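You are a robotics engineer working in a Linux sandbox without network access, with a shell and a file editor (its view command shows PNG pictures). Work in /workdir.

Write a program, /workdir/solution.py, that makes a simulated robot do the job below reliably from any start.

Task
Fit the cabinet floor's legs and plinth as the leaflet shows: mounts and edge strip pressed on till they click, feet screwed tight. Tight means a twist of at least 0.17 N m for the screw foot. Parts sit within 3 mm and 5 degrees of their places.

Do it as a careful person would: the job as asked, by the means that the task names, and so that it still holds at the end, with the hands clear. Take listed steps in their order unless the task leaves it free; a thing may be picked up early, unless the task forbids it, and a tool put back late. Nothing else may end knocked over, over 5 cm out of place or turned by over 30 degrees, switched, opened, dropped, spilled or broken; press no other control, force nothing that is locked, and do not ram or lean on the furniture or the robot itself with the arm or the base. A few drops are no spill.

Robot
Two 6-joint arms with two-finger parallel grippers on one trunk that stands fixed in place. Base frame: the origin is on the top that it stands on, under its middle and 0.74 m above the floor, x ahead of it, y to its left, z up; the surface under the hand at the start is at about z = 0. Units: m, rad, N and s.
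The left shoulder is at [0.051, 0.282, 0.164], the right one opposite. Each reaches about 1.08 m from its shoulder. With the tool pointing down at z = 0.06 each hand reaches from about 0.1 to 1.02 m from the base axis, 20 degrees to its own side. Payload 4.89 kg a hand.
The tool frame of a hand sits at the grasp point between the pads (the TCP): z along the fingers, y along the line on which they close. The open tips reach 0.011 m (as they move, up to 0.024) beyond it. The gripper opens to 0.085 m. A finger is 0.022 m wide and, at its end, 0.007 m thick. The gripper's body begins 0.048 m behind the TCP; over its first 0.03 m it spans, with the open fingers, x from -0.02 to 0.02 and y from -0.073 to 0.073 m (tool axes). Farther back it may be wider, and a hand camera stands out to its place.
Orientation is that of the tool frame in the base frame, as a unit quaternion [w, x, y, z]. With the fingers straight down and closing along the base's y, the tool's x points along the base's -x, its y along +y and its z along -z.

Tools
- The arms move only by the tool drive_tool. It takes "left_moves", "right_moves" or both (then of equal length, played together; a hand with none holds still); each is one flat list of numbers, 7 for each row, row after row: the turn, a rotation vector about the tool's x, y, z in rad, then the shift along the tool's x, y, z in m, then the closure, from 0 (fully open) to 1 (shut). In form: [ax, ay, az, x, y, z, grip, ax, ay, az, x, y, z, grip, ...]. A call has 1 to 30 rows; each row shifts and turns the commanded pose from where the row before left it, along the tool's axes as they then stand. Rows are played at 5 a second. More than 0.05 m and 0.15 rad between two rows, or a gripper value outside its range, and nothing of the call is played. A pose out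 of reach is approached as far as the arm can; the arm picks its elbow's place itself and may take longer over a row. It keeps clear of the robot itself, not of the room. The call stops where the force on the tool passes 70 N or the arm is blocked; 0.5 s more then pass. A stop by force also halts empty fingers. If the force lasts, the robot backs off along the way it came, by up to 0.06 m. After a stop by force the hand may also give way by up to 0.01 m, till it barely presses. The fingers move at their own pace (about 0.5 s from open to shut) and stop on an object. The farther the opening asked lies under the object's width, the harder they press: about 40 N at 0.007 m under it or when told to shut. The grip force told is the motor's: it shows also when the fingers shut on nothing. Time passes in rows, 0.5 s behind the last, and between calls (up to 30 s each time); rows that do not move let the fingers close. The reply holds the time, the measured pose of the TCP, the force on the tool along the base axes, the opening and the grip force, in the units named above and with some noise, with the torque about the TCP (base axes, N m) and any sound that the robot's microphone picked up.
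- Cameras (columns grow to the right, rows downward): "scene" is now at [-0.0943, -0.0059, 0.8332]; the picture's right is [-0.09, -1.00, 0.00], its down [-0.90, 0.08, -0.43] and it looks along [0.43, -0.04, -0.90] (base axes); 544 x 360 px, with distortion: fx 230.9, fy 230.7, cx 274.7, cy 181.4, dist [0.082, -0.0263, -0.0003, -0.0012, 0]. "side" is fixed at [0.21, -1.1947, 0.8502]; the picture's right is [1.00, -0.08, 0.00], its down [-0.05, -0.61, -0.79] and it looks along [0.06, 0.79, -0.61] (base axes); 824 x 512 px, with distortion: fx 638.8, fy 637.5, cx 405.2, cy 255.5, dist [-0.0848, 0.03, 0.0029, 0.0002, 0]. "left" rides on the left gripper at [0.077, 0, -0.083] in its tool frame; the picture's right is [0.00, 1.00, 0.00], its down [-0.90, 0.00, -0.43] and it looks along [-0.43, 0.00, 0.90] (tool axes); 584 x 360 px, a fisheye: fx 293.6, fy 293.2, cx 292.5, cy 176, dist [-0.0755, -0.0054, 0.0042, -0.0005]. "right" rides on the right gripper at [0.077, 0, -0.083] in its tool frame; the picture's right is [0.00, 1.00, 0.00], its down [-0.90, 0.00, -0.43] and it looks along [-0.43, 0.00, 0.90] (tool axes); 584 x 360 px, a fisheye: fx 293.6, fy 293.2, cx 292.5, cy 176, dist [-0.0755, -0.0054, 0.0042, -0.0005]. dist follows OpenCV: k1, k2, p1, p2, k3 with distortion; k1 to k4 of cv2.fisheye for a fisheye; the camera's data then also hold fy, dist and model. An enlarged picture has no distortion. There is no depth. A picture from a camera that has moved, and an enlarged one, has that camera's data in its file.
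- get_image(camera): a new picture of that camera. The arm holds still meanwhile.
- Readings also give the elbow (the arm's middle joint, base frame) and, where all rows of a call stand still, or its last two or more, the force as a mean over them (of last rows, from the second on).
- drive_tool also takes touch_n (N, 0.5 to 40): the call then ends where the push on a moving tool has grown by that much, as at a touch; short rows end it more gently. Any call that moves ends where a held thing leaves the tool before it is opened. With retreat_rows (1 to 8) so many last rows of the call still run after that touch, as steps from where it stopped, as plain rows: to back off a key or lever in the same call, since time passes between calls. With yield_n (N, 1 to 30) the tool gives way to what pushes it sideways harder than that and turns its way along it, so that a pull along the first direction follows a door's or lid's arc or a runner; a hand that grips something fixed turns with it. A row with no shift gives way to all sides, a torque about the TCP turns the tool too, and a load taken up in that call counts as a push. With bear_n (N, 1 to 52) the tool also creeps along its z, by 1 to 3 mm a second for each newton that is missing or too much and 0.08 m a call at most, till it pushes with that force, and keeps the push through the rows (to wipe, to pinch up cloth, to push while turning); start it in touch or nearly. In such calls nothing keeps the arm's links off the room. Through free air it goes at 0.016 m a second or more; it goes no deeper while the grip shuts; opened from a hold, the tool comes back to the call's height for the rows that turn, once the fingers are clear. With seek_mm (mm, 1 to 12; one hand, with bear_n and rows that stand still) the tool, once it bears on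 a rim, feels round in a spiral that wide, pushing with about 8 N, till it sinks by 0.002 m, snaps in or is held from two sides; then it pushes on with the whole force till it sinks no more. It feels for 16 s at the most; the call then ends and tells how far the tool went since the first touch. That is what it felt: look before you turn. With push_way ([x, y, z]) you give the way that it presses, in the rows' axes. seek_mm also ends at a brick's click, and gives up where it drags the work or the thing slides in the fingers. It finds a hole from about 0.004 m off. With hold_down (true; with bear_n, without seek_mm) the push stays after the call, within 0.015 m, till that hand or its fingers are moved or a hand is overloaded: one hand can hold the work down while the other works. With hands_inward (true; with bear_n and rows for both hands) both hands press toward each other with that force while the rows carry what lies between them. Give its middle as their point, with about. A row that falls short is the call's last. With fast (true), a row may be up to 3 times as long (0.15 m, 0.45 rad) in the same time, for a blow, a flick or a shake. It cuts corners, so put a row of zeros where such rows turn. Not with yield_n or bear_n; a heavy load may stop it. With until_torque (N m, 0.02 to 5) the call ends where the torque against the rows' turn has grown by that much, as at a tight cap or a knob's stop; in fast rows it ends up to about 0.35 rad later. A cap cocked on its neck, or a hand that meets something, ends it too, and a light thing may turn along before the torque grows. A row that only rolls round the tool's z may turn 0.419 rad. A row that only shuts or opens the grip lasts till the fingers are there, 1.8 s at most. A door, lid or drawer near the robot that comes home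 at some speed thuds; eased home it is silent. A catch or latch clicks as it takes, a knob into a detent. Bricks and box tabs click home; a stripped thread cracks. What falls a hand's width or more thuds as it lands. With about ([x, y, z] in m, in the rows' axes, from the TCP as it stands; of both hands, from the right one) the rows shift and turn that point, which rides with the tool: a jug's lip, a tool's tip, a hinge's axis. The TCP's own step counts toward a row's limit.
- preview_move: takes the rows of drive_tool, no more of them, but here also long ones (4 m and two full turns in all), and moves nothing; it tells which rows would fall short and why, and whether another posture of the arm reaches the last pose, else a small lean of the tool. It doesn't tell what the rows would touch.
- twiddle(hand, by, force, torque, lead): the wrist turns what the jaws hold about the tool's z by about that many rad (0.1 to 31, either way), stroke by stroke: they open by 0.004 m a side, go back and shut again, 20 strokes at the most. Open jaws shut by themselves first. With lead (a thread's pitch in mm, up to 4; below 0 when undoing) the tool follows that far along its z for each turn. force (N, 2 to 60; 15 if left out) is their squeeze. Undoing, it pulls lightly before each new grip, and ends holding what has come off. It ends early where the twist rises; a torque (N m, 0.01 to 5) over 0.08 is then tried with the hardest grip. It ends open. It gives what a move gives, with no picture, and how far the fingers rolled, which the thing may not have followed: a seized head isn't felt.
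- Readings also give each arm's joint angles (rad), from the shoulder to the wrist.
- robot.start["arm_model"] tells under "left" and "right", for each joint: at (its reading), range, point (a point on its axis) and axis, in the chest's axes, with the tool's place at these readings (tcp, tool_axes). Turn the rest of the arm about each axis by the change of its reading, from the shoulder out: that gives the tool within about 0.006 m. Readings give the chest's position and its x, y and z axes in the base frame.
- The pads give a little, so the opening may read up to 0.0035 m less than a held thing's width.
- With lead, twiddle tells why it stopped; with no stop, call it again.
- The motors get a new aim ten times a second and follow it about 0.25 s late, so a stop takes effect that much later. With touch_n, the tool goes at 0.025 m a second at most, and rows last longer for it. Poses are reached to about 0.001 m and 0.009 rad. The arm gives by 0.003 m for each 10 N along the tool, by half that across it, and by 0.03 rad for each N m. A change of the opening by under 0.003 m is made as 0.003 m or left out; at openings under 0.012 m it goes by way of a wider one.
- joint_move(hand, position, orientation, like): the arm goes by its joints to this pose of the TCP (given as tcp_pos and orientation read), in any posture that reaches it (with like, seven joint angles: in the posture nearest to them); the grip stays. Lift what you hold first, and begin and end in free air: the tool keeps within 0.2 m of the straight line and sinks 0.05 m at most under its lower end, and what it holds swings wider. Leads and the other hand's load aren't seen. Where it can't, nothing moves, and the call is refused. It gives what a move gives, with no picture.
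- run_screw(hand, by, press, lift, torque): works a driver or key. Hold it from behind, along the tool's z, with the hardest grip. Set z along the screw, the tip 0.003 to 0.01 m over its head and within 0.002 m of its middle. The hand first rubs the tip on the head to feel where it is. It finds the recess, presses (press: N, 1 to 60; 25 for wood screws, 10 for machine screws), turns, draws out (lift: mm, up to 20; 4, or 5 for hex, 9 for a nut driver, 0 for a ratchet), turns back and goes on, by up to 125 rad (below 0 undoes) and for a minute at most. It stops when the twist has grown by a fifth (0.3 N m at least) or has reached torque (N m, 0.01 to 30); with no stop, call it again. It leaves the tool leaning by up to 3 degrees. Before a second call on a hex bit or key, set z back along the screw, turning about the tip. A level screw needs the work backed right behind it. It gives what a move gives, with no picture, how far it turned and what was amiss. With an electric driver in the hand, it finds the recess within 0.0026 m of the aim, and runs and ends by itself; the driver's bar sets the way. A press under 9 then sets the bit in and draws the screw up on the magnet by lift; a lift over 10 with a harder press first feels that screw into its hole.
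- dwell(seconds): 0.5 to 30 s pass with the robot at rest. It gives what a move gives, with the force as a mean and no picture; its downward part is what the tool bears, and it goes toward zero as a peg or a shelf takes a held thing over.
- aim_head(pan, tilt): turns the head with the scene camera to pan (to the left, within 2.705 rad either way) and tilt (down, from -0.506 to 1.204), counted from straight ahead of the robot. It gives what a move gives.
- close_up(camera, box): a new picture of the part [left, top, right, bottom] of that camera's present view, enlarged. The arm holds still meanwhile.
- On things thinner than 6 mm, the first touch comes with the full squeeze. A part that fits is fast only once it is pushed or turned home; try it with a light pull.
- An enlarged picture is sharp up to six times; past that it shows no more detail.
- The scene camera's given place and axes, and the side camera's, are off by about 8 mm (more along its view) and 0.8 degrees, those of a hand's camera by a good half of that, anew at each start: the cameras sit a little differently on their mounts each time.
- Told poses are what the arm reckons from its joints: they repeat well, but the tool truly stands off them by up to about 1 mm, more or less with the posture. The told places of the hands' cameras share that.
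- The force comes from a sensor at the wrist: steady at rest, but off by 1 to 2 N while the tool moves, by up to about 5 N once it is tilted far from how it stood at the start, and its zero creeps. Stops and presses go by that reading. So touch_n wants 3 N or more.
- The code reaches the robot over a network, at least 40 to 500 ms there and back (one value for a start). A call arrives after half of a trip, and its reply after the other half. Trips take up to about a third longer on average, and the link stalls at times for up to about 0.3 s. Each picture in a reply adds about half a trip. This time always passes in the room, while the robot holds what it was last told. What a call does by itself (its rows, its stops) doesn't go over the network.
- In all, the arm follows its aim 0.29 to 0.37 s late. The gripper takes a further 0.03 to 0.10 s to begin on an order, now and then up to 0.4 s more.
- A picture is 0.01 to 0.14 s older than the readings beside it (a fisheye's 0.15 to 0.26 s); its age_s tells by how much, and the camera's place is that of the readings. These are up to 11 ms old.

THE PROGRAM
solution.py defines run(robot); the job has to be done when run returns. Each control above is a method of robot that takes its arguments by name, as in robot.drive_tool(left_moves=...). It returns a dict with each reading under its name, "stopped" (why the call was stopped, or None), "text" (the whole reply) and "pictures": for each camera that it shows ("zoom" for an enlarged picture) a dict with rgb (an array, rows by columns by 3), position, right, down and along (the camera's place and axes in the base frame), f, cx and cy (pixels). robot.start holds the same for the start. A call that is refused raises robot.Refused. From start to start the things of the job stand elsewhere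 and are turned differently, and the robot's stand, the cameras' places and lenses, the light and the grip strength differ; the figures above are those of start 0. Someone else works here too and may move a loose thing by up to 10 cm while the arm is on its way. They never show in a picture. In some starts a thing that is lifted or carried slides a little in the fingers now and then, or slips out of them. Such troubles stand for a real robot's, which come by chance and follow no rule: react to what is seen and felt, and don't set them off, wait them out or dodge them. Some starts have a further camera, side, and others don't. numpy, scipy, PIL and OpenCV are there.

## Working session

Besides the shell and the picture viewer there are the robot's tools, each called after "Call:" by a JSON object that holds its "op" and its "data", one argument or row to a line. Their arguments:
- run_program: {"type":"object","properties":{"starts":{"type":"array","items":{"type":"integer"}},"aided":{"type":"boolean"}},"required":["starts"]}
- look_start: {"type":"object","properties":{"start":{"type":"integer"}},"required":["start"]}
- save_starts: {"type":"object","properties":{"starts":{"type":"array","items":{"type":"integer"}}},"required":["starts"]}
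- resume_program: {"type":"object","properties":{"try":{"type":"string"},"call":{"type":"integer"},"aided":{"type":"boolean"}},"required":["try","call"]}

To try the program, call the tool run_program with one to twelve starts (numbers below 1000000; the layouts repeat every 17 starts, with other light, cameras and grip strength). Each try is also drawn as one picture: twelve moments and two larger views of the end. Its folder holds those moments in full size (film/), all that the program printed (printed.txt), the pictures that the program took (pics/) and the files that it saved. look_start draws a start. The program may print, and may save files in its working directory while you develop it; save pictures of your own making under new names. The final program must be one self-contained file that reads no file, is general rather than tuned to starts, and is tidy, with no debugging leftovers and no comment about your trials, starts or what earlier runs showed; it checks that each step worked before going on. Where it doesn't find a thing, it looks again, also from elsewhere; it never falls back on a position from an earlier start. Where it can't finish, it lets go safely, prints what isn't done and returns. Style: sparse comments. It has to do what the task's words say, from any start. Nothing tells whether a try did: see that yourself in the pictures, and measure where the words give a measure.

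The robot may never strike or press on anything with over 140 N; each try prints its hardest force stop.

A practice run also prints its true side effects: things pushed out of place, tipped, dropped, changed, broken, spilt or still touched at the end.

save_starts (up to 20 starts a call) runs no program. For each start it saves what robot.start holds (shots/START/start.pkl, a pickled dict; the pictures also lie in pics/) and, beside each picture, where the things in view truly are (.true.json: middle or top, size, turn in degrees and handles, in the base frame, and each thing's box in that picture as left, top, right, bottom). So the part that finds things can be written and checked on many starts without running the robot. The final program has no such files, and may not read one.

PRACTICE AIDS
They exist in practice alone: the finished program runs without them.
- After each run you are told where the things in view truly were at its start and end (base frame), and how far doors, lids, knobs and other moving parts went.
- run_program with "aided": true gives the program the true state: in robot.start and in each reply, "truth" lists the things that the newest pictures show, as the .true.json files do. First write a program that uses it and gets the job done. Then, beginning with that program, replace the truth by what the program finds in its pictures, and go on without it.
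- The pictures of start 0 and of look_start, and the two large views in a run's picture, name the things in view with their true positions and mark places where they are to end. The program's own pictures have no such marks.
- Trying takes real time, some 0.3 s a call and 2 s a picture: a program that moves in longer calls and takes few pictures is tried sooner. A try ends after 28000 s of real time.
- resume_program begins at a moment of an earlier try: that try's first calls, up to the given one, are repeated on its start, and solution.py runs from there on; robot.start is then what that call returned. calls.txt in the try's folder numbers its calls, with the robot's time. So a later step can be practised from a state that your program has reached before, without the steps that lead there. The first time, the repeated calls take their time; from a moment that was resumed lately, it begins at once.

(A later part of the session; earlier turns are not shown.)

```bash
cd /workdir && cat src/h_robot.py src/i_survey.py
```

```text
# ---------------------------------------------------------------- moving the hands

class Setback(Exception):
    """A step went wrong; the job can go on after a fresh look."""


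class NoWay(Setback):
    pass


GIVE = np.array([0.00015, 0.00015, 0.0003])
POST = [capsule((0, 0, 0), (-0.1, 0, 0.85), 0.048), capsule((0, 0, 0), (0, 0, 0.06), 0.058)]
ROOM = POST + [box(3, 3, (-1, 0)), box((-1, -0.38), 3, (0, 2))]


class Hand(Arm):
    def __init__(self, side, robot, state):
        super().__init__(side, state)
        self.side, self.robot, self.state = side, robot, state
        self.eye, self.opening, self.heard = Eye(), FULL_GAP, []
        self.load = self.hold = self.other = self.exit = None
        self.tare = np.zeros((2, 3))
        self.camera = inv(self.T) @ View(state["pictures"][side], self.eye).told

    def reading(self, name):
        return np.array(self.state[f"{self.side}_{name}"], float)

    @property
    def T(self):
        return pose(Rotation.from_quat(np.roll(self.reading("orientation"), -1)).as_matrix(), self.reading("tcp_pos"))

    @property
    def q(self):
        return np.delete(self.reading("joint angles"), 2)

    @property
    def gap(self):
        return float(self.reading("finger_gap"))

    def balls(self):
        if self.load:
            return np.vstack([hand_balls(self.gap), self.load.kind.balls(self.hold)])
        return hand_balls(self.opening)

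    def occupied(self, q):
        """The solids of the arm and of what it holds."""
        return self.body(q) + ([s.at(self.tool(q) @ self.hold) for s in self.load.kind.solids] if self.load else [])

    def base(self):
        return [capsule(self.shoulder * (1, 1, 0.1), self.shoulder + 0.012 * Z, 0.076)]

    def rows(self, steps, **options):
        """Plays turns and shifts in the tool's axes; returns why they were cut short, if they were."""
        grip = float(np.clip(1 - self.opening / FULL_GAP, 0, 1))
        for first in range(0, len(steps), 30):
            moves = [float(v) for step in steps[first:first + 30] for v in (*step, grip)]
            reply = self.robot.drive_tool(**{self.side + "_moves": moves}, **options)
            self.state.update(reply)
            self.heard += re.findall(r"[a-z]+", str(reply.get("heard") or ""))
            if self.load:
                self.load.T = self.T @ self.hold
            if reply["stopped"]:
                return reply["stopped"]
        return None

    def play(self, poses, rest=0, **options):
        steps = [inv(a) @ b for a, b in zip([self.T] + poses, poses)]
        return self.rows([(*rotvec(s[:3, :3]), *s[:3, 3]) for s in steps] + [np.zeros(6)] * rest, **options)

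    def follow(self, poses, rest=2):
        stopped = self.play(poses, rest)
        if stopped:
            raise Setback(f"the {self.side} arm was held up ({stopped})")

    def move(self, T, step=0.03, rest=2):
        self.follow(line(self.T, T, step, 0.12), rest)

    def feel(self, T, force=5, step=0.004):
        """Goes straight toward a pose and tells whether something was touched on the way."""
        return bool(self.play(line(self.T, T, step, 0.05), touch_n=force))

    def roll(self, angle, step=0.41, rest=0, **options):
        n = math.ceil(abs(angle) / step)
        return self.rows([(0, 0, angle / max(n, 1), 0, 0, 0)] * n + [np.zeros(6)] * rest, **options)

    def grip(self, opening, rows=1):
        self.opening = min(opening, FULL_GAP)
        self.rows([np.zeros(6)] * rows)

    def leave(self):
        """Backs out of a tight place."""
        way_out, self.exit = self.exit, None
        self.follow(line(self.T, way_out, 0.02, 0.12))

    def dropped(self):
        return self.gap < self.opening + 0.002

    def clicked(self):
        return "snap" in self.heard or "click" in self.heard

    def press(self, force, way, **options):
        way = [float(v) for v in self.T[:3, :3].T @ way]
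        return self.rows([np.zeros(6)] * 5, bear_n=force, push_way=way, **options)

    def zero(self):
        self.tare = np.array([self.reading("force"), self.reading("torque")])

    def twist(self):
        """The torque against a roll of the tool."""
        return (self.tare[1] - self.reading("torque")) @ self.T[:3, 2]

    def relax(self):
        """Takes back the arm's spring, so that the hand stays where it is but no longer pushes."""
        for _ in range(3):
            push = self.T[:3, :3].T @ (self.reading("force") - self.tare[0])
            if np.linalg.norm(push) < 3:
                break
            self.rows([(0, 0, 0, *push * GIVE / 2)] * 2 + [np.zeros(6)] * 2)

    def shape(self, own):
        """Capsules that cover the arm in a picture, its own camera's or the other's."""
        T, links = self.links(self.q)
        balls = [b for b in hand_balls(self.gap) if b[0] < 0.04] if own else ROUGH_HAND
        return ([capsule(a[0], b[0], 0.85 * r) for a, b, r in links[:6 if own else None]]
                + [capsule(self.shoulder * (1, 1, 0.05), self.shoulder, 0.07)]
                + [Solid(self.T @ shift(*b[:3]), (0, 0, 0), grow=b[3]) for b in balls])

    def picture(self):
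        for _ in range(3):
            reply = self.robot.get_image(camera=self.side)
            view = View(reply["pictures"][self.side], self.eye, POST + self.shape(True) + self.other.shape(False))
            dist, angle = apart(view.told, self.T @ self.camera)
            if dist < 0.0006 and angle < 0.003:
                break
            self.rows([np.zeros(6)] * 2)
        return view


def look_turns():
    ways = [-Z] + [math.sin(lean) * heading(k * math.pi / 4) - math.cos(lean) * Z for lean in (0.42, 0.8) for k in range(8)]
    return np.array([frame(way, np.cross(way, X + 0.1 * Y)) @ rot(Z * k * math.pi / 4) for way in ways for k in range(8)])


LOOK_TURNS = look_turns()


class Rig:
    """Both arms among the things on the bench."""

    def __init__(self, robot):
        state = dict(robot.start)
        self.hands = [Hand(side, robot, state) for side in ("left", "right")]
        self.hands[0].other, self.hands[1].other = self.hands[::-1]
        self.things, self.fixtures, self.views = [], [], []

    def solids(self, hand, but=()):
        things = [t for t in self.things if t not in but and t is not hand.load]
        return ROOM + self.fixtures + hand.other.base() + [s for t in things for s in t.solids()]

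    def blockers(self, but=()):
        return [s for t in self.things if t not in but for s in t.solids()]

    def drive(self, hand, q):
        if np.abs(q - hand.q).max() < 0.01:
            return True
        path = hand.route(hand.q, q, self.solids(hand) + hand.other.occupied(hand.other.q), hand.balls())
        if path:
            hand.follow(hand.trace(path))
        return bool(path)

    def make_room(self, hand, postures, may_stay=True):
        """Parks the other arm clear of these postures."""
        other = hand.other
        if other.load:
            return hand.clearance(postures, other.occupied(other.q), hand.balls()).min() > 0.02
        taken = [s for q in postures for s in hand.occupied(q)]
        if may_stay and other.clearance(other.q, taken, other.balls())[0] > 0.025:
            return True
        parks = np.array([(turn, lift, bend, lift + bend, math.pi / 2, np.clip(other.q[5], -1.6, 1.6))
                          for lift, bend in ((-0.7, 1.75), (-0.3, 1.5)) for turn in np.arange(-1.8, 1.7, 0.3)])
        parks = parks[(parks[:, 0] >= other.low[0])]
        parks = parks[other.clearance(parks, self.solids(other) + taken + hand.occupied(hand.q), other.balls()) > 0.025]
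        effort = np.abs(parks[:, 0] - other.q[0]) + 0.7 * np.abs(parks[:, 0] + 0.5) + parks[:, 1]
        sweeps = other.q + (parks[:, None] - other.q) * np.linspace(0.2, 1, 9)[:, None]
        sweeps[..., 1:] = parks[:, None, 1:]
        blocked = other.clearance(sweeps.reshape(-1, 6), self.solids(other), other.balls()).reshape(-1, 9).min(1) < 0
        return any(self.drive(other, parks[k]) for k in np.argsort(effort + 10 * blocked)[:4])

    def travel(self, hand, q, later=()):
        between = [hand.q + (q - hand.q) * t for t in (0.3, 0.5, 0.7)]
        ready = self.make_room(hand, [q, *later, *between]) or self.make_room(hand, [q, *later])
        if not (ready and (self.drive(hand, q) or self.make_room(hand, [q, *later], False) and self.drive(hand, q))):
            raise NoWay(f"the {hand.side} arm found no free way")

    def vantages(self, hand, point, distance, solids, turns=LOOK_TURNS):
        """Free postures whose camera faces a point, with the camera's direction from the point."""
        T = np.tile(np.eye(4), (len(turns), 1, 1))
        back = -turns @ CAMERA[:3, 2]
        T[:, :3, :3], T[:, :3, 3] = turns, point + distance * back - turns @ CAMERA[:3, 3]
        q = hand.solve(T)
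        free = (hand.clearance(q, solids, hand.balls()) > 0.018) & (back[:, 2] > 0.55)
        return q[free], back[free]

    def look(self, point, distance, hands=None, unlike=(), but=(), turns=LOOK_TURNS):
        """A picture of a point from the handiest free place, if possible not from where other views were taken."""
        options = []
        for hand in hands or self.hands:
            solids = self.solids(hand) + (hand.other.occupied(hand.other.q) if hand.other.load else [])
            for far in distance, distance + 0.08:
                for q, back in zip(*self.vantages(hand, point, far, solids, turns)):
                    near = min([angle_between(back, v.T[:3, 3] - point) for v in unlike], default=1)
                    effort = np.abs((q - hand.q) * (1, 1, 0.8, 0.6, 0.6, 0.5)).sum()
                    options.append((effort + 8 * (far - distance) + 8 * max(0.6 - near, 0) + 3 * (1 - back[2]), hand, q))
        tries = 0
        for _, hand, q in sorted(options, key=lambda o: o[0]):
            around = point + ring(0.02, 0.015, 4)
            camera = (hand.tool(q) @ CAMERA)[:3, 3]
            screens = self.solids(hand, but) + hand.body(q, False)[:6] + hand.other.body(hand.other.q)[:99 if hand.other.load else 0]
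            if hidden(around, camera, screens).sum() > 1:
                continue
            try:
                self.travel(hand, q)
                return self.note(hand.picture())
            except NoWay:
                tries += 1
                if tries > 2:
                    break
        return None

    def go(self, hand, T, later=()):
        postures = hand.solve([T, *later])
        if np.isnan(postures).any():
            raise NoWay(f"a pose is out of the {hand.side} arm's reach")
        self.travel(hand, postures[0], postures[1:])

    def note(self, view):
        self.views.append(view)
        return view


# ---------------------------------------------------------------- getting to know the bench

LOOSE = np.array([0.02, 0.02, 0.06, 0.006, 0.006, 0.0015])
SURE = 0.72


class Bench(Rig):
    def of(self, kind):
        return [t for t in self.things if t.kind is kind]

    def overview(self, hand, x, y, height=0.48):
        along = unit(-Z + 0.8 * (0.38 - x) * X * (x < 0.38))
        q = hand.solve(pose(frame(along, np.cross(along, -Y)), (x, hand.sign * y, height)) @ inv(CAMERA))[0]
        if hand.clearance(q, self.solids(hand), hand.balls())[0] > 0.02:
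            try:
                self.travel(hand, q)
                self.note(hand.picture())
            except NoWay:
                pass

    def missing(self, kind):
        return kind.count - len(self.of(kind))

    def gather(self, kind, least=SURE):
        """Adds the things of a kind that the recent views show; returns the doubtful ones."""
        found = find(kind, self.views, self.top, self.things, self.missing(kind)) if self.missing(kind) else []
        self.things += [t for t in found[:self.missing(kind)] if t.score > least]
        return [t for t in found if t.score <= least]

    def blind_spot(self, near, tried):
        """The place on the bench that the recent views show worst, by preference near a given one."""
        grid = level_grid((0.36, 0, 0.02), 0.04, (10, 20)).reshape(-1, 3)
        solids = self.blockers() + self.fixtures + POST + [s for hand in self.hands for s in hand.base()]
        grid = grid[(self.top.distance(grid) < -0.02) & (gaps(solids, grid) > -0.003)]
        seen = np.zeros(len(grid))
        for view in self.views:
            far = np.linalg.norm(grid - view.T[:3, 3], axis=1)
            clear = sample(view.open, view.project(grid)) * ~hidden(grid + 0.01 * Z, view.T[:3, 3], solids)
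            seen += clear * above((view.T[2, 3] - 0.02) / far, 0.6, 0.1) * np.minimum(0.4 / far, 1) ** 2
        want = np.maximum(1.2 - seen, 0.02) * np.exp(-np.linalg.norm(grid - near, axis=1) / 0.25)
        close = np.exp(-np.linalg.norm(grid[:, None] - np.vstack([grid, *tried]), axis=2) ** 2 / 0.08 ** 2)
        return grid[(close[:, :len(grid)] @ want / (1 + 5 * close[:, len(grid):].sum(1))).argmax()]

    def search(self, kind, near=(0.3, 0, 0), looks=12):
        """Looks about until all things of a kind are known."""
        tried = []
        for _ in range(looks):
            doubtful = self.gather(kind)
            if not self.missing(kind):
                return True
            places = [t.centre() for t in doubtful if t.score > 0.45
                      and sum(np.linalg.norm(t.centre() - p) < 0.04 for p in tried) < 2]
            tried.append(places[0] if places else self.blind_spot(near, tried))
            close = [v for v in self.views if np.linalg.norm(v.T[:3, 3] - tried[-1]) < 0.35]
            self.look(tried[-1], (0.2 if places else 0.3) + kind.radius, unlike=close)
        self.gather(kind, SURE - 0.1)
        return not self.missing(kind)

    def survey(self):
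        # Until the tall things are known, the hands stay high and the shoulders do not swing outward.
        self.fixtures = [box(2, 2, (0, 0.07)), box((0.42, 1), 0.6, (0, 0.28))]
        limits = [hand.low[0] for hand in self.hands]
        for hand in self.hands:
            hand.low[0] = min(hand.q[0] - 0.05, -0.3)
            hand.move(moved(hand.T, Z * max(0.38 - hand.T[2, 3], 0.02)), 0.045, 0)
        for places in ((0.43, 0.33), (0.25, 0.1)), ((0.55, 0.12), (0.36, 0.22, 0.6)), ((0.3, -0.05), (0.55, 0.4)):
            for hand in sorted(self.hands, key=lambda h: -h.sign * h.T[1, 3]):
                for place in places:
                    self.overview(hand, *place)
            self.top = find_bench(self.views)
            for kind in PANEL, BOARD, LEAFLET:
                self.gather(kind, 0.62)
            if len(self.things) == 3:
                break
        if not self.of(PANEL):
            raise Setback("the panel was not found")
        self.panel = self.of(PANEL)[0]
        self.face_front()
        self.fixtures = [s.at(t.T) for kind, solids in ((BOARD, STAND), (LEAFLET, PROP)) for t in self.of(kind) for s in solids]
        self.fixtures.append(box(2, 2, (0, 0.07)))
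        for hand, limit in zip(self.hands, limits):
            hand.low[0] = limit
        for hand in sorted(self.hands, key=lambda h: h.sign * h.T[1, 3]):
            self.circle_panel(hand)
            self.overview(hand, 0.6, 0.45, 0.45)
            self.overview(hand, 0.28, 0.64, 0.45)
        self.fixtures.pop()
        self.calibrate()
        for kind, least in (BLOCK, 0.55), (MOUNT, SURE), (STRIP, SURE), (CLIP, SURE), (FOOT, SURE), (CARTON, 0.5):
            self.gather(kind, least)
        for kind in BOARD, STRIP, MOUNT, CLIP, FOOT:
            self.search(kind, looks=4)

    def face_front(self):
        """Turns the panel's frame so that the printed arrow points along its -y."""
        arrow = level_grid((0, -0.032, 0), 0.004, (3, 4)).reshape(-1, 3)
        blue = [sum((sample(v.colour("blue"), uv) * sample(v.open, uv)).sum()
                    for v in self.views for uv in [v.project(apply(self.panel.T, arrow * side))]) for side in (1, -1)]
        if blue[1] > blue[0]:
            self.panel.T = self.panel.T @ spin(math.pi)

    def circle_panel(self, hand):
        """Pictures of the panel with the wrist rolled and leaning, which show how the camera sits."""
        centre = self.panel.T[:3, 3]
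        places = [centre + (x, y, z) for z in (0.19, 0.24, 0.3) for x, y in ((0, 0), (0.05, 0), (0.05, -0.06 * hand.sign))]
        postures = np.repeat(hand.solve([pose(frame(-Z, Y), p) for p in places])[:, None], 15, 1)
        postures[..., 5] = np.linspace(-2.1, 2.1, 15)
        free = hand.clearance(postures.reshape(-1, 6), self.solids(hand), hand.balls()).reshape(-1, 15).min(1) > 0.015
        if free.any():
            postures = postures[free][0][::1 if hand.q[5] < 0 else -1]
            self.travel(hand, postures[0], postures[3::3])
            self.note(hand.picture())
            for _ in range(2):
                hand.roll((postures[0] - postures[7])[5] * hand.sign, rest=2)
                self.note(hand.picture())
        leaning = LOOK_TURNS[LOOK_TURNS[:, 2, 2] > -0.8]
        for _ in range(1 if free.any() else 3):
            self.look(centre + 0.06 * Z, 0.22, [hand], self.views[-2:], turns=leaning)

    def calibrate(self):
        eyes = [hand.eye for hand in self.hands]
        for reach in 0.014, 0.004:
            fit([self.panel], self.views, self.blockers([self.panel]), LOOSE, reach, eyes=eyes)
            for view in self.views:
                view.mask()
        self.top = find_bench(self.views)
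        for board in self.of(BOARD):
            fit([board], facing_views(board, self.views), self.blockers([board]), LOOSE)
```

```bash
cd /workdir && cat src/j_plan.py src/k_carry.py
```

```text
# ---------------------------------------------------------------- choosing grasps

class Grasps:
    """Tool poses in a thing's frame, all of one width, that keep the hand off the rest of the thing."""

    def __init__(self, kind, width, specs, axes=np.eye(3), seats=True):
        poses, costs = [], []
        for point, across, lean, depth, cost in specs:
            closing = heading(math.radians(across))
            closing, approach = axes @ closing, axes @ rot(closing * math.radians(lean)) @ -Z
            for flip in 1, -1:
                poses.append(pose(frame(approach, flip * closing), point - approach * (tip_reach(width) - depth)))
                costs.append(cost)
        T, keep = np.array(poses), True
        for back, spare in (0, 0.003), (0.012, 0.006), (0.024, 0.006), (0.04, 0.006):
            balls = hand_balls(width + spare)
            pts = (balls[:, :3] - back * Z) @ T[:, :3, :3].transpose(0, 2, 1) + T[:, None, :3, 3]
            keep &= gaps(kind.solids, pts, balls[:, 3], 0.002).min(1) > 0
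        self.width, self.T, self.cost, self.seats = width, T[keep], np.array(costs)[keep], seats


def corner_drop(lean, depth=0.009):
    """How far a leaning fingertip's corner lies beyond the point that is gripped."""
    return depth * abs(math.cos(math.radians(lean))) + 0.011 * abs(math.sin(math.radians(lean)))


def grasp_table():
    """Grasps by kind; those that cannot seat a part only serve to get it out of a tight place."""
    around, skew = range(0, 360, 10), lambda a: abs(math.sin(math.radians(a)))
    along = [(x, lean) for x in np.arange(-0.12, 0.13, 0.03) for lean in (0, 20, -20, 35, -35, 50, -50)]
    return {
        MOUNT: [Grasps(MOUNT, 0.034, [((0, 0, 0.0055 + corner_drop(lean)), a, lean, 0.009, 0.3 * skew(a))
                                      for a in around for lean in (0, 15, 28, 38, 46, 54, 62)]),
                Grasps(MOUNT, 0.034, [((0, 0, z), a, lean, depth, cost + 0.5 * skew(a)) for a in around
                                      for lean in range(65, 150, 10) for z, depth, cost in
                                      ((0.022, 0.009, 0), (0.034, 0.009, 0.1), (0.043, 0.009, 0.3), (0.034, 0.005, 0.5))],
                       seats=False),
                Grasps(MOUNT, 0.058, [((0, y, z), a, lean, 0.005, 1) for a in (0, 180) for lean in range(35, 160, 10)
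                                      for y in (-0.008, 0, 0.008) for z in (-0.002, 0.006)], seats=False),
                Grasps(MOUNT, 0.061, [((x, 0, 0.0195), 90, lean, 0.007, 1.5) for x in (-0.0145, 0.0145)
                                      for lean in range(0, 360, 10)], tipped(90), False)],
        CLIP: [Grasps(CLIP, 0.044, [((0, 0, min(0.004 + corner_drop(lean), 0.016)), a, lean, 0.009, 0.2 * skew(a))
                                    for a in around for lean in (0, 15, 30, 40, 50)]),
               Grasps(CLIP, 0.044, [((0, 0, 0.011), a, lean, 0.005, 0.5) for a in around
                                    for lean in range(60, 181, 15)], seats=False),
               Grasps(CLIP, 0.0715, [((0, -0.0138, 0.016), a, lean, 0.007, 0.8) for a in (90, 270)
                                     for lean in range(0, 181, 15)], seats=False),
               Grasps(CLIP, 0.024, [((0, y, 0.018), a, lean, 0.007, 1) for a in (0, 180) for y in (-0.038, -0.052)
                                    for lean in range(0, 181, 15)], seats=False)],
        FOOT: [Grasps(FOOT, 0.0516, [((0, 0, 0.05), a, lean, 0.013, 0.6 * (lean > 0)) for a in around
                                     for lean in (0, 20, 35, 50)]),
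               Grasps(FOOT, 0.034, [((0, 0, 0.043 - corner_drop(lean)), a, lean, 0.009, 0.5) for a in around
                                    for lean in (60, 75, 90, 105, 120, 130, 140, 160, 180)], seats=False)],
        BOARD: [Grasps(BOARD, 0.012, [((x, 0, 0.064), 90, lean, 0.012, 12 * abs(x)) for x, lean in along])],
        STRIP: [Grasps(STRIP, 0.019, [((x, 0, 0.0035 + corner_drop(lean, 0.006)), 90, lean, 0.006, 12 * abs(x))
                                      for x, lean in along]),
                Grasps(STRIP, 0.019, [((x, 0, 0.0075), 90, lean, 0.003, 1 + 12 * abs(x)) for x in (-0.06, 0, 0.06)
                                      for lean in range(120, 250, 20)], seats=False)],
    }


class Move:
    """One carry: a hand takes a thing in a grasp and brings it to a target pose."""

    def __init__(self, cost, hand, thing, grasp, width, opening, target):
        self.cost, self.hand, self.thing, self.grasp = cost, hand, thing, grasp
        self.width, self.opening, self.target, self.final = width, opening, target, True


def awkwardness(T):
    """Grows as the tool leans and as its camera sinks to the bench."""
    lean = np.arccos(np.clip(-T[..., 2, 2], -1, 1))
    return lean ** 2 + 1.2 * np.maximum(0.45 - T[..., 2, :3] @ unit(CAMERA[:3, 3]), 0) + np.where(lean > 1.15, np.inf, 0)


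STAND_OFF, LIFT = 0.07, 0.08


class Planner(Bench):
    def __init__(self, robot):
        super().__init__(robot)
        self.grasps = grasp_table()

    def tightness(self, hand, T, rise, solids, opening):
        """A cost for each tool pose, from the room along the ways in and up; infinite where there is none."""
        balls, first = hand_balls(opening), hand.solve(T)
        least = np.where(np.isnan(first[:, 0]), -1, 0.012)
        for back, up in (0, 0), (0.02, 0), (0, 0.025), (0.045, 0), (0, rise / 2), (STAND_OFF, 0), (0, rise):
            live = np.flatnonzero(least > 0.0015)
            P = T[live].copy()
            P[:, :3, 3] += up * Z - back * P[:, :3, 2]
            q = hand.solve(P)
            free = hand.clearance(q, solids, balls, 0.012)
            least[live] = np.minimum(least[live], np.where(np.abs(q - first[live]).max(1) < 1, free, -1))
        return np.where(least > 0.0015, 0.003 / np.maximum(least, 0.0015), np.inf)

    def holds(self, hand, thing, family, poses, costs, rise, spare=0.008):
        """Adds to each grasp's cost that of holding the thing so at each pose; only the cheapest are checked."""
        T = np.array(poses)[:, None] @ family.T
        cost = costs + awkwardness(T)
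        live = np.isfinite(cost)
        q = hand.solve(T[live])
        effort = 0.03 * np.abs(q - hand.q).sum(1) + 0.1 * (3 - hand.sign * q[:, 5]) * (thing.kind is FOOT and rise > LIFT)
        cost[live] += np.nan_to_num(effort, nan=np.inf)
        cost[cost.argsort(1).argsort(1) >= max(900 // len(T), 5)] = np.inf
        live = np.isfinite(cost)
        cost[live] += self.tightness(hand, T[live], rise, self.solids(hand, [thing]), family.width + spare)
        return cost

    def families(self, thing, seating):
        return [(hand, family) for hand in self.hands for family in self.grasps[thing.kind] if family.seats or not seating]

    def moves(self, thing, targets, rise, seating):
        """For each target pose, the best way to carry the thing there in one grasp, or None."""
        best, spares = [None] * len(targets), (0.014, 0.007)
        for hand, family in self.families(thing, seating):
            picks = np.vstack([self.holds(hand, thing, family, [thing.T], family.cost + 0.006 / s, LIFT, s) for s in spares])
            costs = self.holds(hand, thing, family, targets, picks.min(0), rise)
            for n, (k, cost) in enumerate(zip(costs.argmin(1), costs.min(1))):
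                if cost < (best[n].cost if best[n] else np.inf):
                    opening = family.width + spares[picks[:, k].argmin()]
                    best[n] = Move(cost, hand, thing, family.T[k], family.width, opening, targets[n])
        return best

    def free_spots(self, thing):
        """Clear places on the bench, the roomiest first."""
        grid = level_grid((0.42, 0, 0.012), 0.02, (12, 34)).reshape(-1, 3)
        solids = self.blockers([thing]) + self.fixtures + [s for hand in self.hands for s in hand.base()]
        room = np.minimum(gaps(solids, grid, most=0.12), -self.top.distance(grid) - 0.03)
        worth, spots = np.where(room > thing.kind.radius + 0.015, room + 0.1 - 0.05 * np.abs(grid[:, 1]), -1), []
        while len(spots) < 6 and worth.max() > 0:
            spots.append(grid[worth.argmax()] * (1, 1, 0))
            worth[np.linalg.norm(grid - spots[-1], axis=1) < 0.12] = -1
        return spots

    def detour(self, thing, targets, rise):
        """A move that sets the thing down elsewhere, from where it is easier to carry to a target."""
        poses = [moved(spin(k * math.pi / 6) @ rest, spot) for spot in self.free_spots(thing)
                 for rest in thing.kind.stable for k in range(12)]
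        moves = [m for m in self.moves(thing, poses, LIFT, False) if m] if poses else []
        if not moves:
            return None
        onward = np.array([20 - 5 * m.target[2, 2] for m in moves])
        for hand, family in self.families(thing, True):
            costs = self.holds(hand, thing, family, targets, family.cost + 0.4, rise).min(0)
            onward = np.minimum(onward, self.holds(hand, thing, family, [m.target for m in moves], costs, LIFT, 0.014).min(1))
        for move, rest in zip(moves, onward):
            move.cost, move.final = move.cost + rest, False
        return min(moves, key=lambda m: m.cost)

    def plan(self, things, targets, rise):
        """The next move toward bringing one of the things to one of the targets."""
        moves = [m for thing in things for m in self.moves(thing, targets, rise, True) if m]
        for thing in things:
            if min([m.cost for m in moves if m.final] + [m.cost - 3 for m in moves if not m.final], default=9) > 3.5:
                moves += filter(None, [self.detour(thing, targets, rise)])
        if not moves:
            raise NoWay(f"no way was found to move a {things[0].kind.name}")
        return min(moves, key=lambda m: m.cost)


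# ---------------------------------------------------------------- picking up and setting down

SQUEEZE = 0.008


def support(counts):
    return counts[:, 1].sum() / (counts[:, 0].sum() + 5)


class Carrier(Planner):
    def __init__(self, robot):
        super().__init__(robot)
        self.last_seen = {}

    def lose(self, thing, where):
        self.things.remove(thing)
        self.last_seen[thing.kind], self.views = where * (1, 1, 0), []

    def inspect(self, thing, view):
        """Checks a resting thing against a new picture and corrects its pose."""
        known = [t for t in self.things if t is not thing]
        seen = Thing(thing.kind, thing.T)
        seen.score = refine(seen, [view], self.top, known, 0.3)
        if seen.score > SURE:
            seen.views = [view] + (thing.views[:4] if np.linalg.norm(seen.centre() - thing.centre()) < 0.003 else [])
            refine(seen, seen.views, self.top, known)
        else:
            second = self.look(thing.centre(), 0.17 + thing.kind.radius, unlike=[view], but=[thing])
            seen = identify(thing.kind, [view] + [second] * bool(second), self.top, known, thing.T)
            if seen.score < SURE - 0.1:
                self.lose(thing, thing.centre())
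                raise Setback(f"a {thing.kind.name} is not where it was")
        thing.T, thing.views = seen.T, seen.views

    def fits(self, hand, T, but):
        return hand.clearance(hand.solve(T), self.solids(hand, but), hand_balls(hand.gap))[0] > -0.0005

    def take(self, move):
        """Picks a thing up; False if it lies otherwise than the move was planned for."""
        hand, thing = move.hand, move.thing
        planned = thing.T @ move.grasp
        hand.opening = move.opening
        self.go(hand, planned @ shift(z=-STAND_OFF), [planned, moved(planned, Z * LIFT)])
        self.inspect(thing, hand.picture())
        T = thing.T @ move.grasp
        dist, angle = apart(hand.T @ shift(z=STAND_OFF), T)
        if dist > 0.012 or angle > 0.2 or not self.fits(hand, T, [thing]):
            return False
        hand.move(T @ shift(z=-0.05))
        hand.exit = T @ shift(z=-STAND_OFF)
        if hand.feel(T, 6) and apart(hand.T, T)[0] > 0.002:
            thing.views = []
            raise Setback(f"the fingers met something on the way to a {thing.kind.name}")
        hand.grip(move.width - SQUEEZE)
        self.views, thing.views = [], []
        if abs(hand.gap - move.width + 0.001) > 0.0035:
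            hand.grip(move.opening)
            raise Setback(f"a {thing.kind.name} was not gripped well")
        hand.load, hand.hold, hand.exit = thing, inv(hand.T) @ thing.T, moved(T, Z * LIFT)
        hand.leave()
        return True

    def check_hold(self, hand, views):
        """Measures how the thing sits between the fingers."""
        thing, T = hand.load, hand.T
        if hand.dropped():
            raise Setback(f"a {thing.kind.name} slipped out")
        axes = frame(T[:3, 1], thing.T[:3, 2] + 0.01 * T[:3, 2])
        blockers, best = self.blockers([thing]), (0, thing.T)
        guesses = [(0, 0, 0)] + [(a, x, z) for a in (0, 0.2, -0.2) for x, z in
                                 ((0, 0), (0, 0.007), (0.007, 0.003), (-0.007, 0.003))][1:]
        for angle, x, z in guesses:
            trial = Thing(thing.kind, T @ pose(rot(Y * angle), (x, 0, z)) @ hand.hold)
            score = support(fit([trial], views, blockers, [0.01, 0.08, 0.08, 0.003, 0.003, 0.0005], 0.005, axes))
            best = max(best, (score, trial.T), key=lambda b: b[0])
            if score > 0.7:
                break
        if best[0] > 0.4:
            thing.T, hand.hold = best[1], inv(T) @ best[1]
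        return best[0]

    def let_go(self, hand):
        hand.relax()
        hand.grip(hand.opening + SQUEEZE + 0.008)
        hand.load, hand.exit = None, hand.T @ shift(z=-STAND_OFF)
        hand.leave()

    def set_down(self, hand, target):
        thing, T = hand.load, target @ inv(hand.hold)
        self.go(hand, moved(T, Z * LIFT), [T])
        self.check_hold(hand, [hand.picture()])
        T = target @ inv(hand.hold)
        if not self.fits(hand, T, []):
            T = moved(hand.T, Z * -LIFT)
        hand.exit = hand.T
        hand.move(moved(T, Z * 0.03))
        hand.zero()
        hand.feel(moved(T, Z * -0.006), 4, 0.003)
        self.let_go(hand)
        self.inspect(thing, self.note(hand.picture()))

    def recover(self):
        """Brings the hands back into free air, empty."""
        for hand in self.hands:
            if hand.load and hand.dropped():
                self.lose(hand.load, hand.T[:3, 3])
                hand.load = None
            if hand.exit is not None:
                hand.relax()
                if not hand.load and hand.reading("grip_force") > 10:
                    hand.grip(hand.gap + 0.008)
                hand.leave()
        for hand in self.hands:
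            if hand.load:
                self.set_down(hand, self.refuge(hand))

    def refuge(self, hand):
        """A pose on the bench in which the hand can leave what it holds."""
        thing, grasp = hand.load, inv(hand.hold)
        poses = np.array([moved(spin(k * math.pi / 6) @ rest, spot) for spot in self.free_spots(thing)
                          for rest in thing.kind.rests for k in range(12)])
        cost = awkwardness(poses @ grasp) + self.tightness(hand, poses @ grasp, LIFT, self.solids(hand), hand.gap + 0.008)
        if not np.isfinite(cost).any():
            raise NoWay(f"there is no room to set a {thing.kind.name} down")
        return poses[cost.argmin()]
```

```bash
cd /workdir && cat src/l_job.py exp/dbg.py
```

```text
# ---------------------------------------------------------------- the job

TIGHT = 0.22
SLIDE = np.array([0.003, 0.003, 0.05, 0.005, 0.005, 0.0008])


class Slot:
    """A part's place in the panel's frame; entry is how far above it the part first meets its mate."""

    def __init__(self, kind, place, entry, spins):
        self.kind, self.entry, self.part, self.turned, self.done = kind, entry, None, 0.0, False
        self.places = [shift(*place) @ spin(2 * math.pi * k / spins) for k in range(spins)]
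        self.place = self.places[0]


class Job(Carrier):
    def __init__(self, robot):
        super().__init__(robot)
        self.steps = [[Slot(MOUNT, (x, y, 0), 0.011, 2) for x, y in SEATS],
                      [Slot(CLIP, (x, y, 0.0045), 0.0455, 1) for x, y in SEATS[:2]],
                      [Slot(FOOT, (x, y, 0.034), 0.016, 24) for x, y in SEATS],
                      [Slot(BOARD, (0, -0.0902, 0.008), 0.0265, 2)],
                      [Slot(STRIP, (0, -0.0902, 0.0735), 0.0125, 2)]]
        self.slots = [slot for step in self.steps for slot in step]

    def assembly(self):
        return [self.panel] + [slot.part for slot in self.slots if slot.part]

    def loose(self, kind):
        return [t for t in self.of(kind) if t not in self.assembly()]

    def arrange(self):
        for slot in self.slots:
            if slot.part:
                slot.part.T = self.panel.T @ slot.place

    def track(self, views):
        """Follows the panel, which slides a little whenever it is worked on."""
        body, before = [t for t in self.assembly() if t.kind in (PANEL, MOUNT, FOOT)], self.panel.T
        for reach in 0.005, 0.015:
            score = support(fit(body, views, self.blockers(body), SLIDE, reach))
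            if score < 0.6:
                self.panel.T = before
            self.arrange()
            if score >= 0.6:
                return score
        raise Setback("the panel is not where it was")

    def line_up(self, hand, slot, target):
        """Brings the held part to just above its place, correcting by eye."""
        slot.place = min(slot.places, key=lambda place: apart(self.panel.T @ place, target)[1])
        goal = lambda height: self.panel.T @ shift(z=height) @ slot.place @ inv(hand.hold)
        self.go(hand, goal(slot.entry + 0.06), [goal(0)])
        hand.exit, views = hand.T, []
        for n in range(4):
            views.append(hand.picture())
            self.track(views[-2:])
            self.check_hold(hand, views[-1:])
            T = goal(slot.entry + 0.007)
            if np.isnan(hand.solve(goal(0))[0, 0]) or not self.fits(hand, T, []):
                raise Setback(f"the {slot.kind.name} has shifted too far in the fingers")
            dist, angle = apart(hand.T, T)
            if n == 0:
                hand.move(goal(slot.entry + 0.05))
            hand.move(T)
            if dist < 0.0015 and angle < 0.03:
                break
        hand.zero()

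    def height(self, hand, slot):
        """How far the held part is above its place."""
        return (inv(self.panel.T @ slot.place) @ hand.T @ hand.hold)[2, 3]

    def lower(self, hand, slot, height, force=5):
        up = self.panel.T[:3, 2]
        hand.feel(moved(hand.T, up * (height - self.height(hand, slot))), force, 0.003)
        return self.height(hand, slot)

    def click_in(self, hand, slot, attempt):
        self.lower(hand, slot, slot.entry - 0.004)
        hand.heard = []
        for force in 10, 32, 42, 52:
            seek = {"seek_mm": 4} if attempt > 1 and force == 32 else {}
            hand.press(force, -self.panel.T[:3, 2], **seek)
            if hand.clicked():
                return True
        return False

    def slide_on(self, hand, slot, attempt):
        if self.lower(hand, slot, -0.001) > 0.003:
            hand.press(10, -self.panel.T[:3, 2], **({"seek_mm": 3} if attempt else {}))
        hand.relax()
        return self.height(hand, slot) < 0.003

    def push_in(self, hand, slot, attempt):
        self.lower(hand, slot, -0.001)
        for force in 10, 25, 40:
            hand.press(force, -self.panel.T[:3, 2])
            if self.height(hand, slot) < 0.002:
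                return True
        return False

    def start_thread(self, hand, slot, attempt):
        return self.lower(hand, slot, 0.009, 4) < 0.0142

    def seat(self, hand, slot, target):
        engage = {MOUNT: self.click_in, CLIP: self.slide_on, FOOT: self.start_thread, BOARD: self.push_in,
                  STRIP: self.click_in}[slot.kind]
        for attempt in range(3):
            self.line_up(hand, slot, target)
            if engage(hand, slot, attempt):
                slot.part = hand.load
                break
            hand.relax()
            hand.leave()
        else:
            raise Setback(f"a {slot.kind.name} did not go in")
        if slot.kind is FOOT:
            slot.place, grasp = shift(z=0.012) @ slot.place, inv(hand.hold)
            rolls = self.free_arc(hand, slot.part, hand.T)[:, 5]
            if (grasp[2, 2] < -0.999 and np.hypot(*grasp[:2, 3]) < 0.0012 and len(rolls) > 25
                    and np.abs(rolls - hand.q[5]).min() < 0.1):
                return
        slot.done = slot.kind is not FOOT
        self.withdraw(hand)

    def withdraw(self, hand):
        self.let_go(hand)
        self.arrange()
        self.track([hand.picture()])

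    def free_arc(self, hand, foot, T):
        """Postures at the start and the end of the longest free tightening stroke about a tool pose."""
        rolls = np.linspace(hand.high[5], hand.low[5], 60)[::hand.sign]
        levels = [np.fmax(*hand.solve([moved(T, Z * -depth) @ spin(a) for a in (0, 1)])) for depth in (0, 0.012)]
        postures = np.repeat(np.array(levels)[:, None], 60, 1)
        postures[..., 5] = rolls
        free = (hand.clearance(postures, self.solids(hand, [foot]), hand_balls(0.064)).reshape(2, -1) > 0.004).all(0)
        edges = np.flatnonzero(np.diff(np.r_[0, free, 0])).reshape(-1, 2)
        first, last = max(edges, key=lambda e: e[1] - e[0], default=(0, 0))
        return postures[0, first:last]

    def take_head(self, slot):
        """Grips a foot that stands in its mount from straight above."""
        foot, grasp = slot.part, self.grasps[FOOT][0].T[0]
        arcs = [(self.free_arc(hand, foot, foot.T @ grasp), hand) for hand in self.hands]
        arc, hand = max(arcs, key=lambda a: len(a[0]) - 2 * np.abs(a[0][:1] - a[1].q)[:, :3].sum())
        if len(arc) < 10:
            raise NoWay("there is no room to turn a foot")
        grasp = inv(foot.T) @ hand.tool(arc[0])
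        hand.opening = 0.066
        self.go(hand, foot.T @ grasp @ shift(z=-0.05), [hand.tool(q) for q in arc[::8]])
        self.track([hand.picture()])
        hand.exit = hand.T
        hand.move(foot.T @ grasp @ shift(z=-0.03))
        if hand.feel(foot.T @ grasp, 6):
            raise Setback("the fingers met something on the way to a foot")
        hand.zero()
        hand.grip(0.0516 - SQUEEZE)
        hand.load, hand.hold = foot, inv(hand.T) @ foot.T
        return hand

    def screw(self, slot):
        foot = slot.part
        hand = next((h for h in self.hands if h.load is foot), None) or self.take_head(slot)
        hand.load, hand.exit = None, moved(hand.T, Z * STAND_OFF)
        arc = self.free_arc(hand, foot, hand.T)
        self.make_room(hand, arc[::6])
        while not self.stroke(hand, slot, hand.sign * (hand.q[5] - arc[-1, 5])):
            if slot.turned > 30:
                raise Setback("a foot turns without getting tight")
            hand.grip(0.064)
            hand.roll(hand.sign * (hand.q[5] - arc[0, 5]), rest=1)
            hand.grip(0.0516 - SQUEEZE)
        slot.place, slot.done = shift(z=0.034 - slot.place[2, 3]) @ slot.place, True
        self.withdraw(hand)

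    def stroke(self, hand, slot, angle):
        """Turns the gripped foot by up to an angle, slowly near the end of its thread; tells whether it is tight."""
        fast = float(np.clip(17.0 - slot.turned, 0, max(angle, 0)))
        for part, step in (fast, 0.25), (angle - fast, 0.08):
            if part > 0.05:
                before = hand.q[5]
                stopped = hand.roll(part, step, bear_n=4, until_torque=0.16)
                slot.turned += hand.sign * (before - hand.q[5])
                if stopped and self.tighten(hand):
                    return True
        return False

    def tighten(self, hand):
        twists = []
        for _ in range(6):
            hand.roll(0.04, 0.02, 2, bear_n=12)
            twists.append(hand.twist())
            if len(twists) > 2 and np.mean(twists[-3:]) > TIGHT:
                return True
        return False

    def advance(self, slot):
        """Makes one move toward filling a slot."""
        if not slot.part:
            if not self.loose(slot.kind):
                self.search(slot.kind, self.last_seen.get(slot.kind, self.panel.centre()))
            if not self.loose(slot.kind):
                raise Setback(f"a {slot.kind.name} was not found")
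            move = self.plan(self.loose(slot.kind), [self.panel.T @ place for place in slot.places], slot.entry + 0.06)
            if self.take(move):
                if move.final:
                    self.seat(move.hand, slot, move.target)
                else:
                    self.set_down(move.hand, move.target)
        if slot.part and not slot.done:
            self.screw(slot)

    def fill(self, slot):
        for _ in range(10):
            try:
                self.recover()
                self.advance(slot)
            except Setback as setback:
                print(f"Setback: {setback}")
            if slot.done:
                return True
        return False

    def work(self):
        self.survey()
        for step in self.steps:
            away = lambda slot: min(np.linalg.norm((self.panel.T @ slot.place)[:3, 3] - h.shoulder) for h in self.hands)
            if not all(self.fill(slot) for slot in sorted(step, key=away, reverse=True)):
                return

    def finish(self):
        self.recover()
        for hand in self.hands:
            self.make_room(hand.other, [hand.other.q], False)


def run(robot):
    job = Job(robot)
    for part in job.work, job.finish:
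        try:
            part()
        except (Setback, robot.Refused) as setback:
            print(f"Stopped: {setback}")
    undone = [slot.kind.name for slot in job.slots if not slot.done]
    print("Not fitted: " + ", ".join(undone) if undone else "All parts are fitted.")


# ================================================================ development only
import time, traceback, pickle
LOG = open('log.txt', 'w')
def log(*a): print('%5.0f' % Spy.now, '#%d' % Spy.calls, *a, file=LOG, flush=True)
mm = lambda v: '(' + ','.join('%.1f' % (1000 * x) for x in np.atleast_1d(v)) + ')'
dg = lambda a: '%.1f' % math.degrees(a)
NAMES = {'panel': 'cabinet', 'mount': 'leg mount', 'clip': 'plinth clip', 'foot': 'screw foot', 'board': 'plinth board', 'strip': 'plinth edge'}
class Spy:
    now, calls, truth = 0.0, 0, []
    def __init__(s, r): s.r, s.start, s.Refused = r, r.start, r.Refused
    def __getattr__(s, name):
        def call(**kw):
            out = getattr(s.r, name)(**kw); Spy.calls += 1; Spy.now = out.get('time', Spy.now)
            if name == 'get_image': Spy.truth = out.get('truth') or []
            if name == 'drive_tool':
                side = 'left' if 'left_moves' in kw else 'right'; opt = {k: v for k, v in kw.items() if 'moves' not in k and k != 'push_way'}
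                if out.get('heard') or opt or out['stopped']:
                    log('    ', side[0], opt, len(kw[side + '_moves']) // 7, 'p', mm(out[side + '_tcp_pos']), 'F', out[side + '_force'], 'T', out[side + '_torque'], 'gap', out[side + '_finger_gap'], 'q5', out[side + '_joint angles'][6], 'HEARD ' + str(out['heard']) if out.get('heard') else '', (out['stopped'] or '')[:110])
            return out
        return call
def err(t):
    c = [u for u in Spy.truth if u['name'].startswith(NAMES.get(t.kind.name, '?'))]
    if not c: return 'at ' + mm(t.centre())
    u = min(c, key=lambda u: np.linalg.norm(u['centre'] - t.centre()))
    T = flat_pose(0, 0, 0, math.radians(u['yaw'])) @ pose(tipped(u.get('tilt', 0)))
    yaw = wrap(yaw_of(t.T) - math.radians(u['yaw']), math.pi) if t.kind.period else 0
    return 'err %s yaw %s tilt %s/%s' % (mm(t.centre() - u['centre']), dg(yaw), dg(angle_between(t.T[:3, 2], Z)), u.get('tilt', 0))
def spy(cls, name, show):
    old = getattr(cls, name)
    def new(s, *a, **k):
        t = time.process_time()
        try: out = old(s, *a, **k)
        except Setback as e: log(name, 'SETBACK', e); raise
        text = show(s, out, *a, **k)
        if text: log(name, text, '[%.1fs]' % (time.process_time() - t) if time.process_time() - t > 2 else '')
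        return out
    setattr(cls, name, new)
ln = lambda T: round(math.degrees(angle_between(T[:3, 2], -Z)))
spy(Job, 'survey', lambda s, o: ' '.join('%s%d%s' % (t.kind.name[:2], 100 * t.score, mm(t.centre()).replace('.0', '')) for t in s.things))
spy(Job, 'plan', lambda s, m, *a: '%s %s %s cost %.1f w%d lean %d,%d %s to %s' % (m.hand.side, m.thing.kind.name, mm(m.thing.centre()), m.cost, 1000 * m.width, ln(m.thing.T @ m.grasp), ln(m.target @ m.grasp), 'FINAL' if m.final else 'detour', mm(m.target[:3, 3])))
spy(Job, 'inspect', lambda s, o, t, v: err(t))
spy(Job, 'take', lambda s, o, m: '%s gap %.1f' % (o, 1000 * m.hand.gap))
spy(Job, 'check_hold', lambda s, o, h, v: '%.2f %s hold %s' % (o, err(h.load), mm(inv(h.hold)[:3, 3])))
spy(Job, 'track', lambda s, o, v: '%.2f %s at %s %s' % (o, err(s.panel), mm(s.panel.T[:3, 3]), dg(yaw_of(s.panel.T))))
spy(Job, 'lower', lambda s, o, *a: mm(o))
spy(Job, 'search', lambda s, o, k, *a, **kw: '' if o and not a else '%s %s' % (k.name, o))
spy(Job, 'look', lambda s, o, p, *a, **k: '%s %s' % (mm(p), bool(o)))
spy(Job, 'free_arc', lambda s, o, h, *a: '%s %d' % (h.side, len(o)))
spy(Job, 'stroke', lambda s, o, h, slot, a: '%s turned %.1f' % (o, slot.turned))
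for _n in 'click_in', 'slide_on', 'push_in', 'start_thread': spy(Job, _n, lambda s, o, h, slot, n: '%s h %s' % (o, mm(s.height(h, slot))))
spy(Job, 'fill', lambda s, o, slot: '======== %s %s' % (slot.kind.name, o))
spy(Job, 'recover', lambda s, o: '')
_run = run
def run(robot):
    try: _run(Spy(robot))
    except Exception: log(traceback.format_exc()); print(traceback.format_exc()[-600:])
    log('cpu', time.process_time())
```

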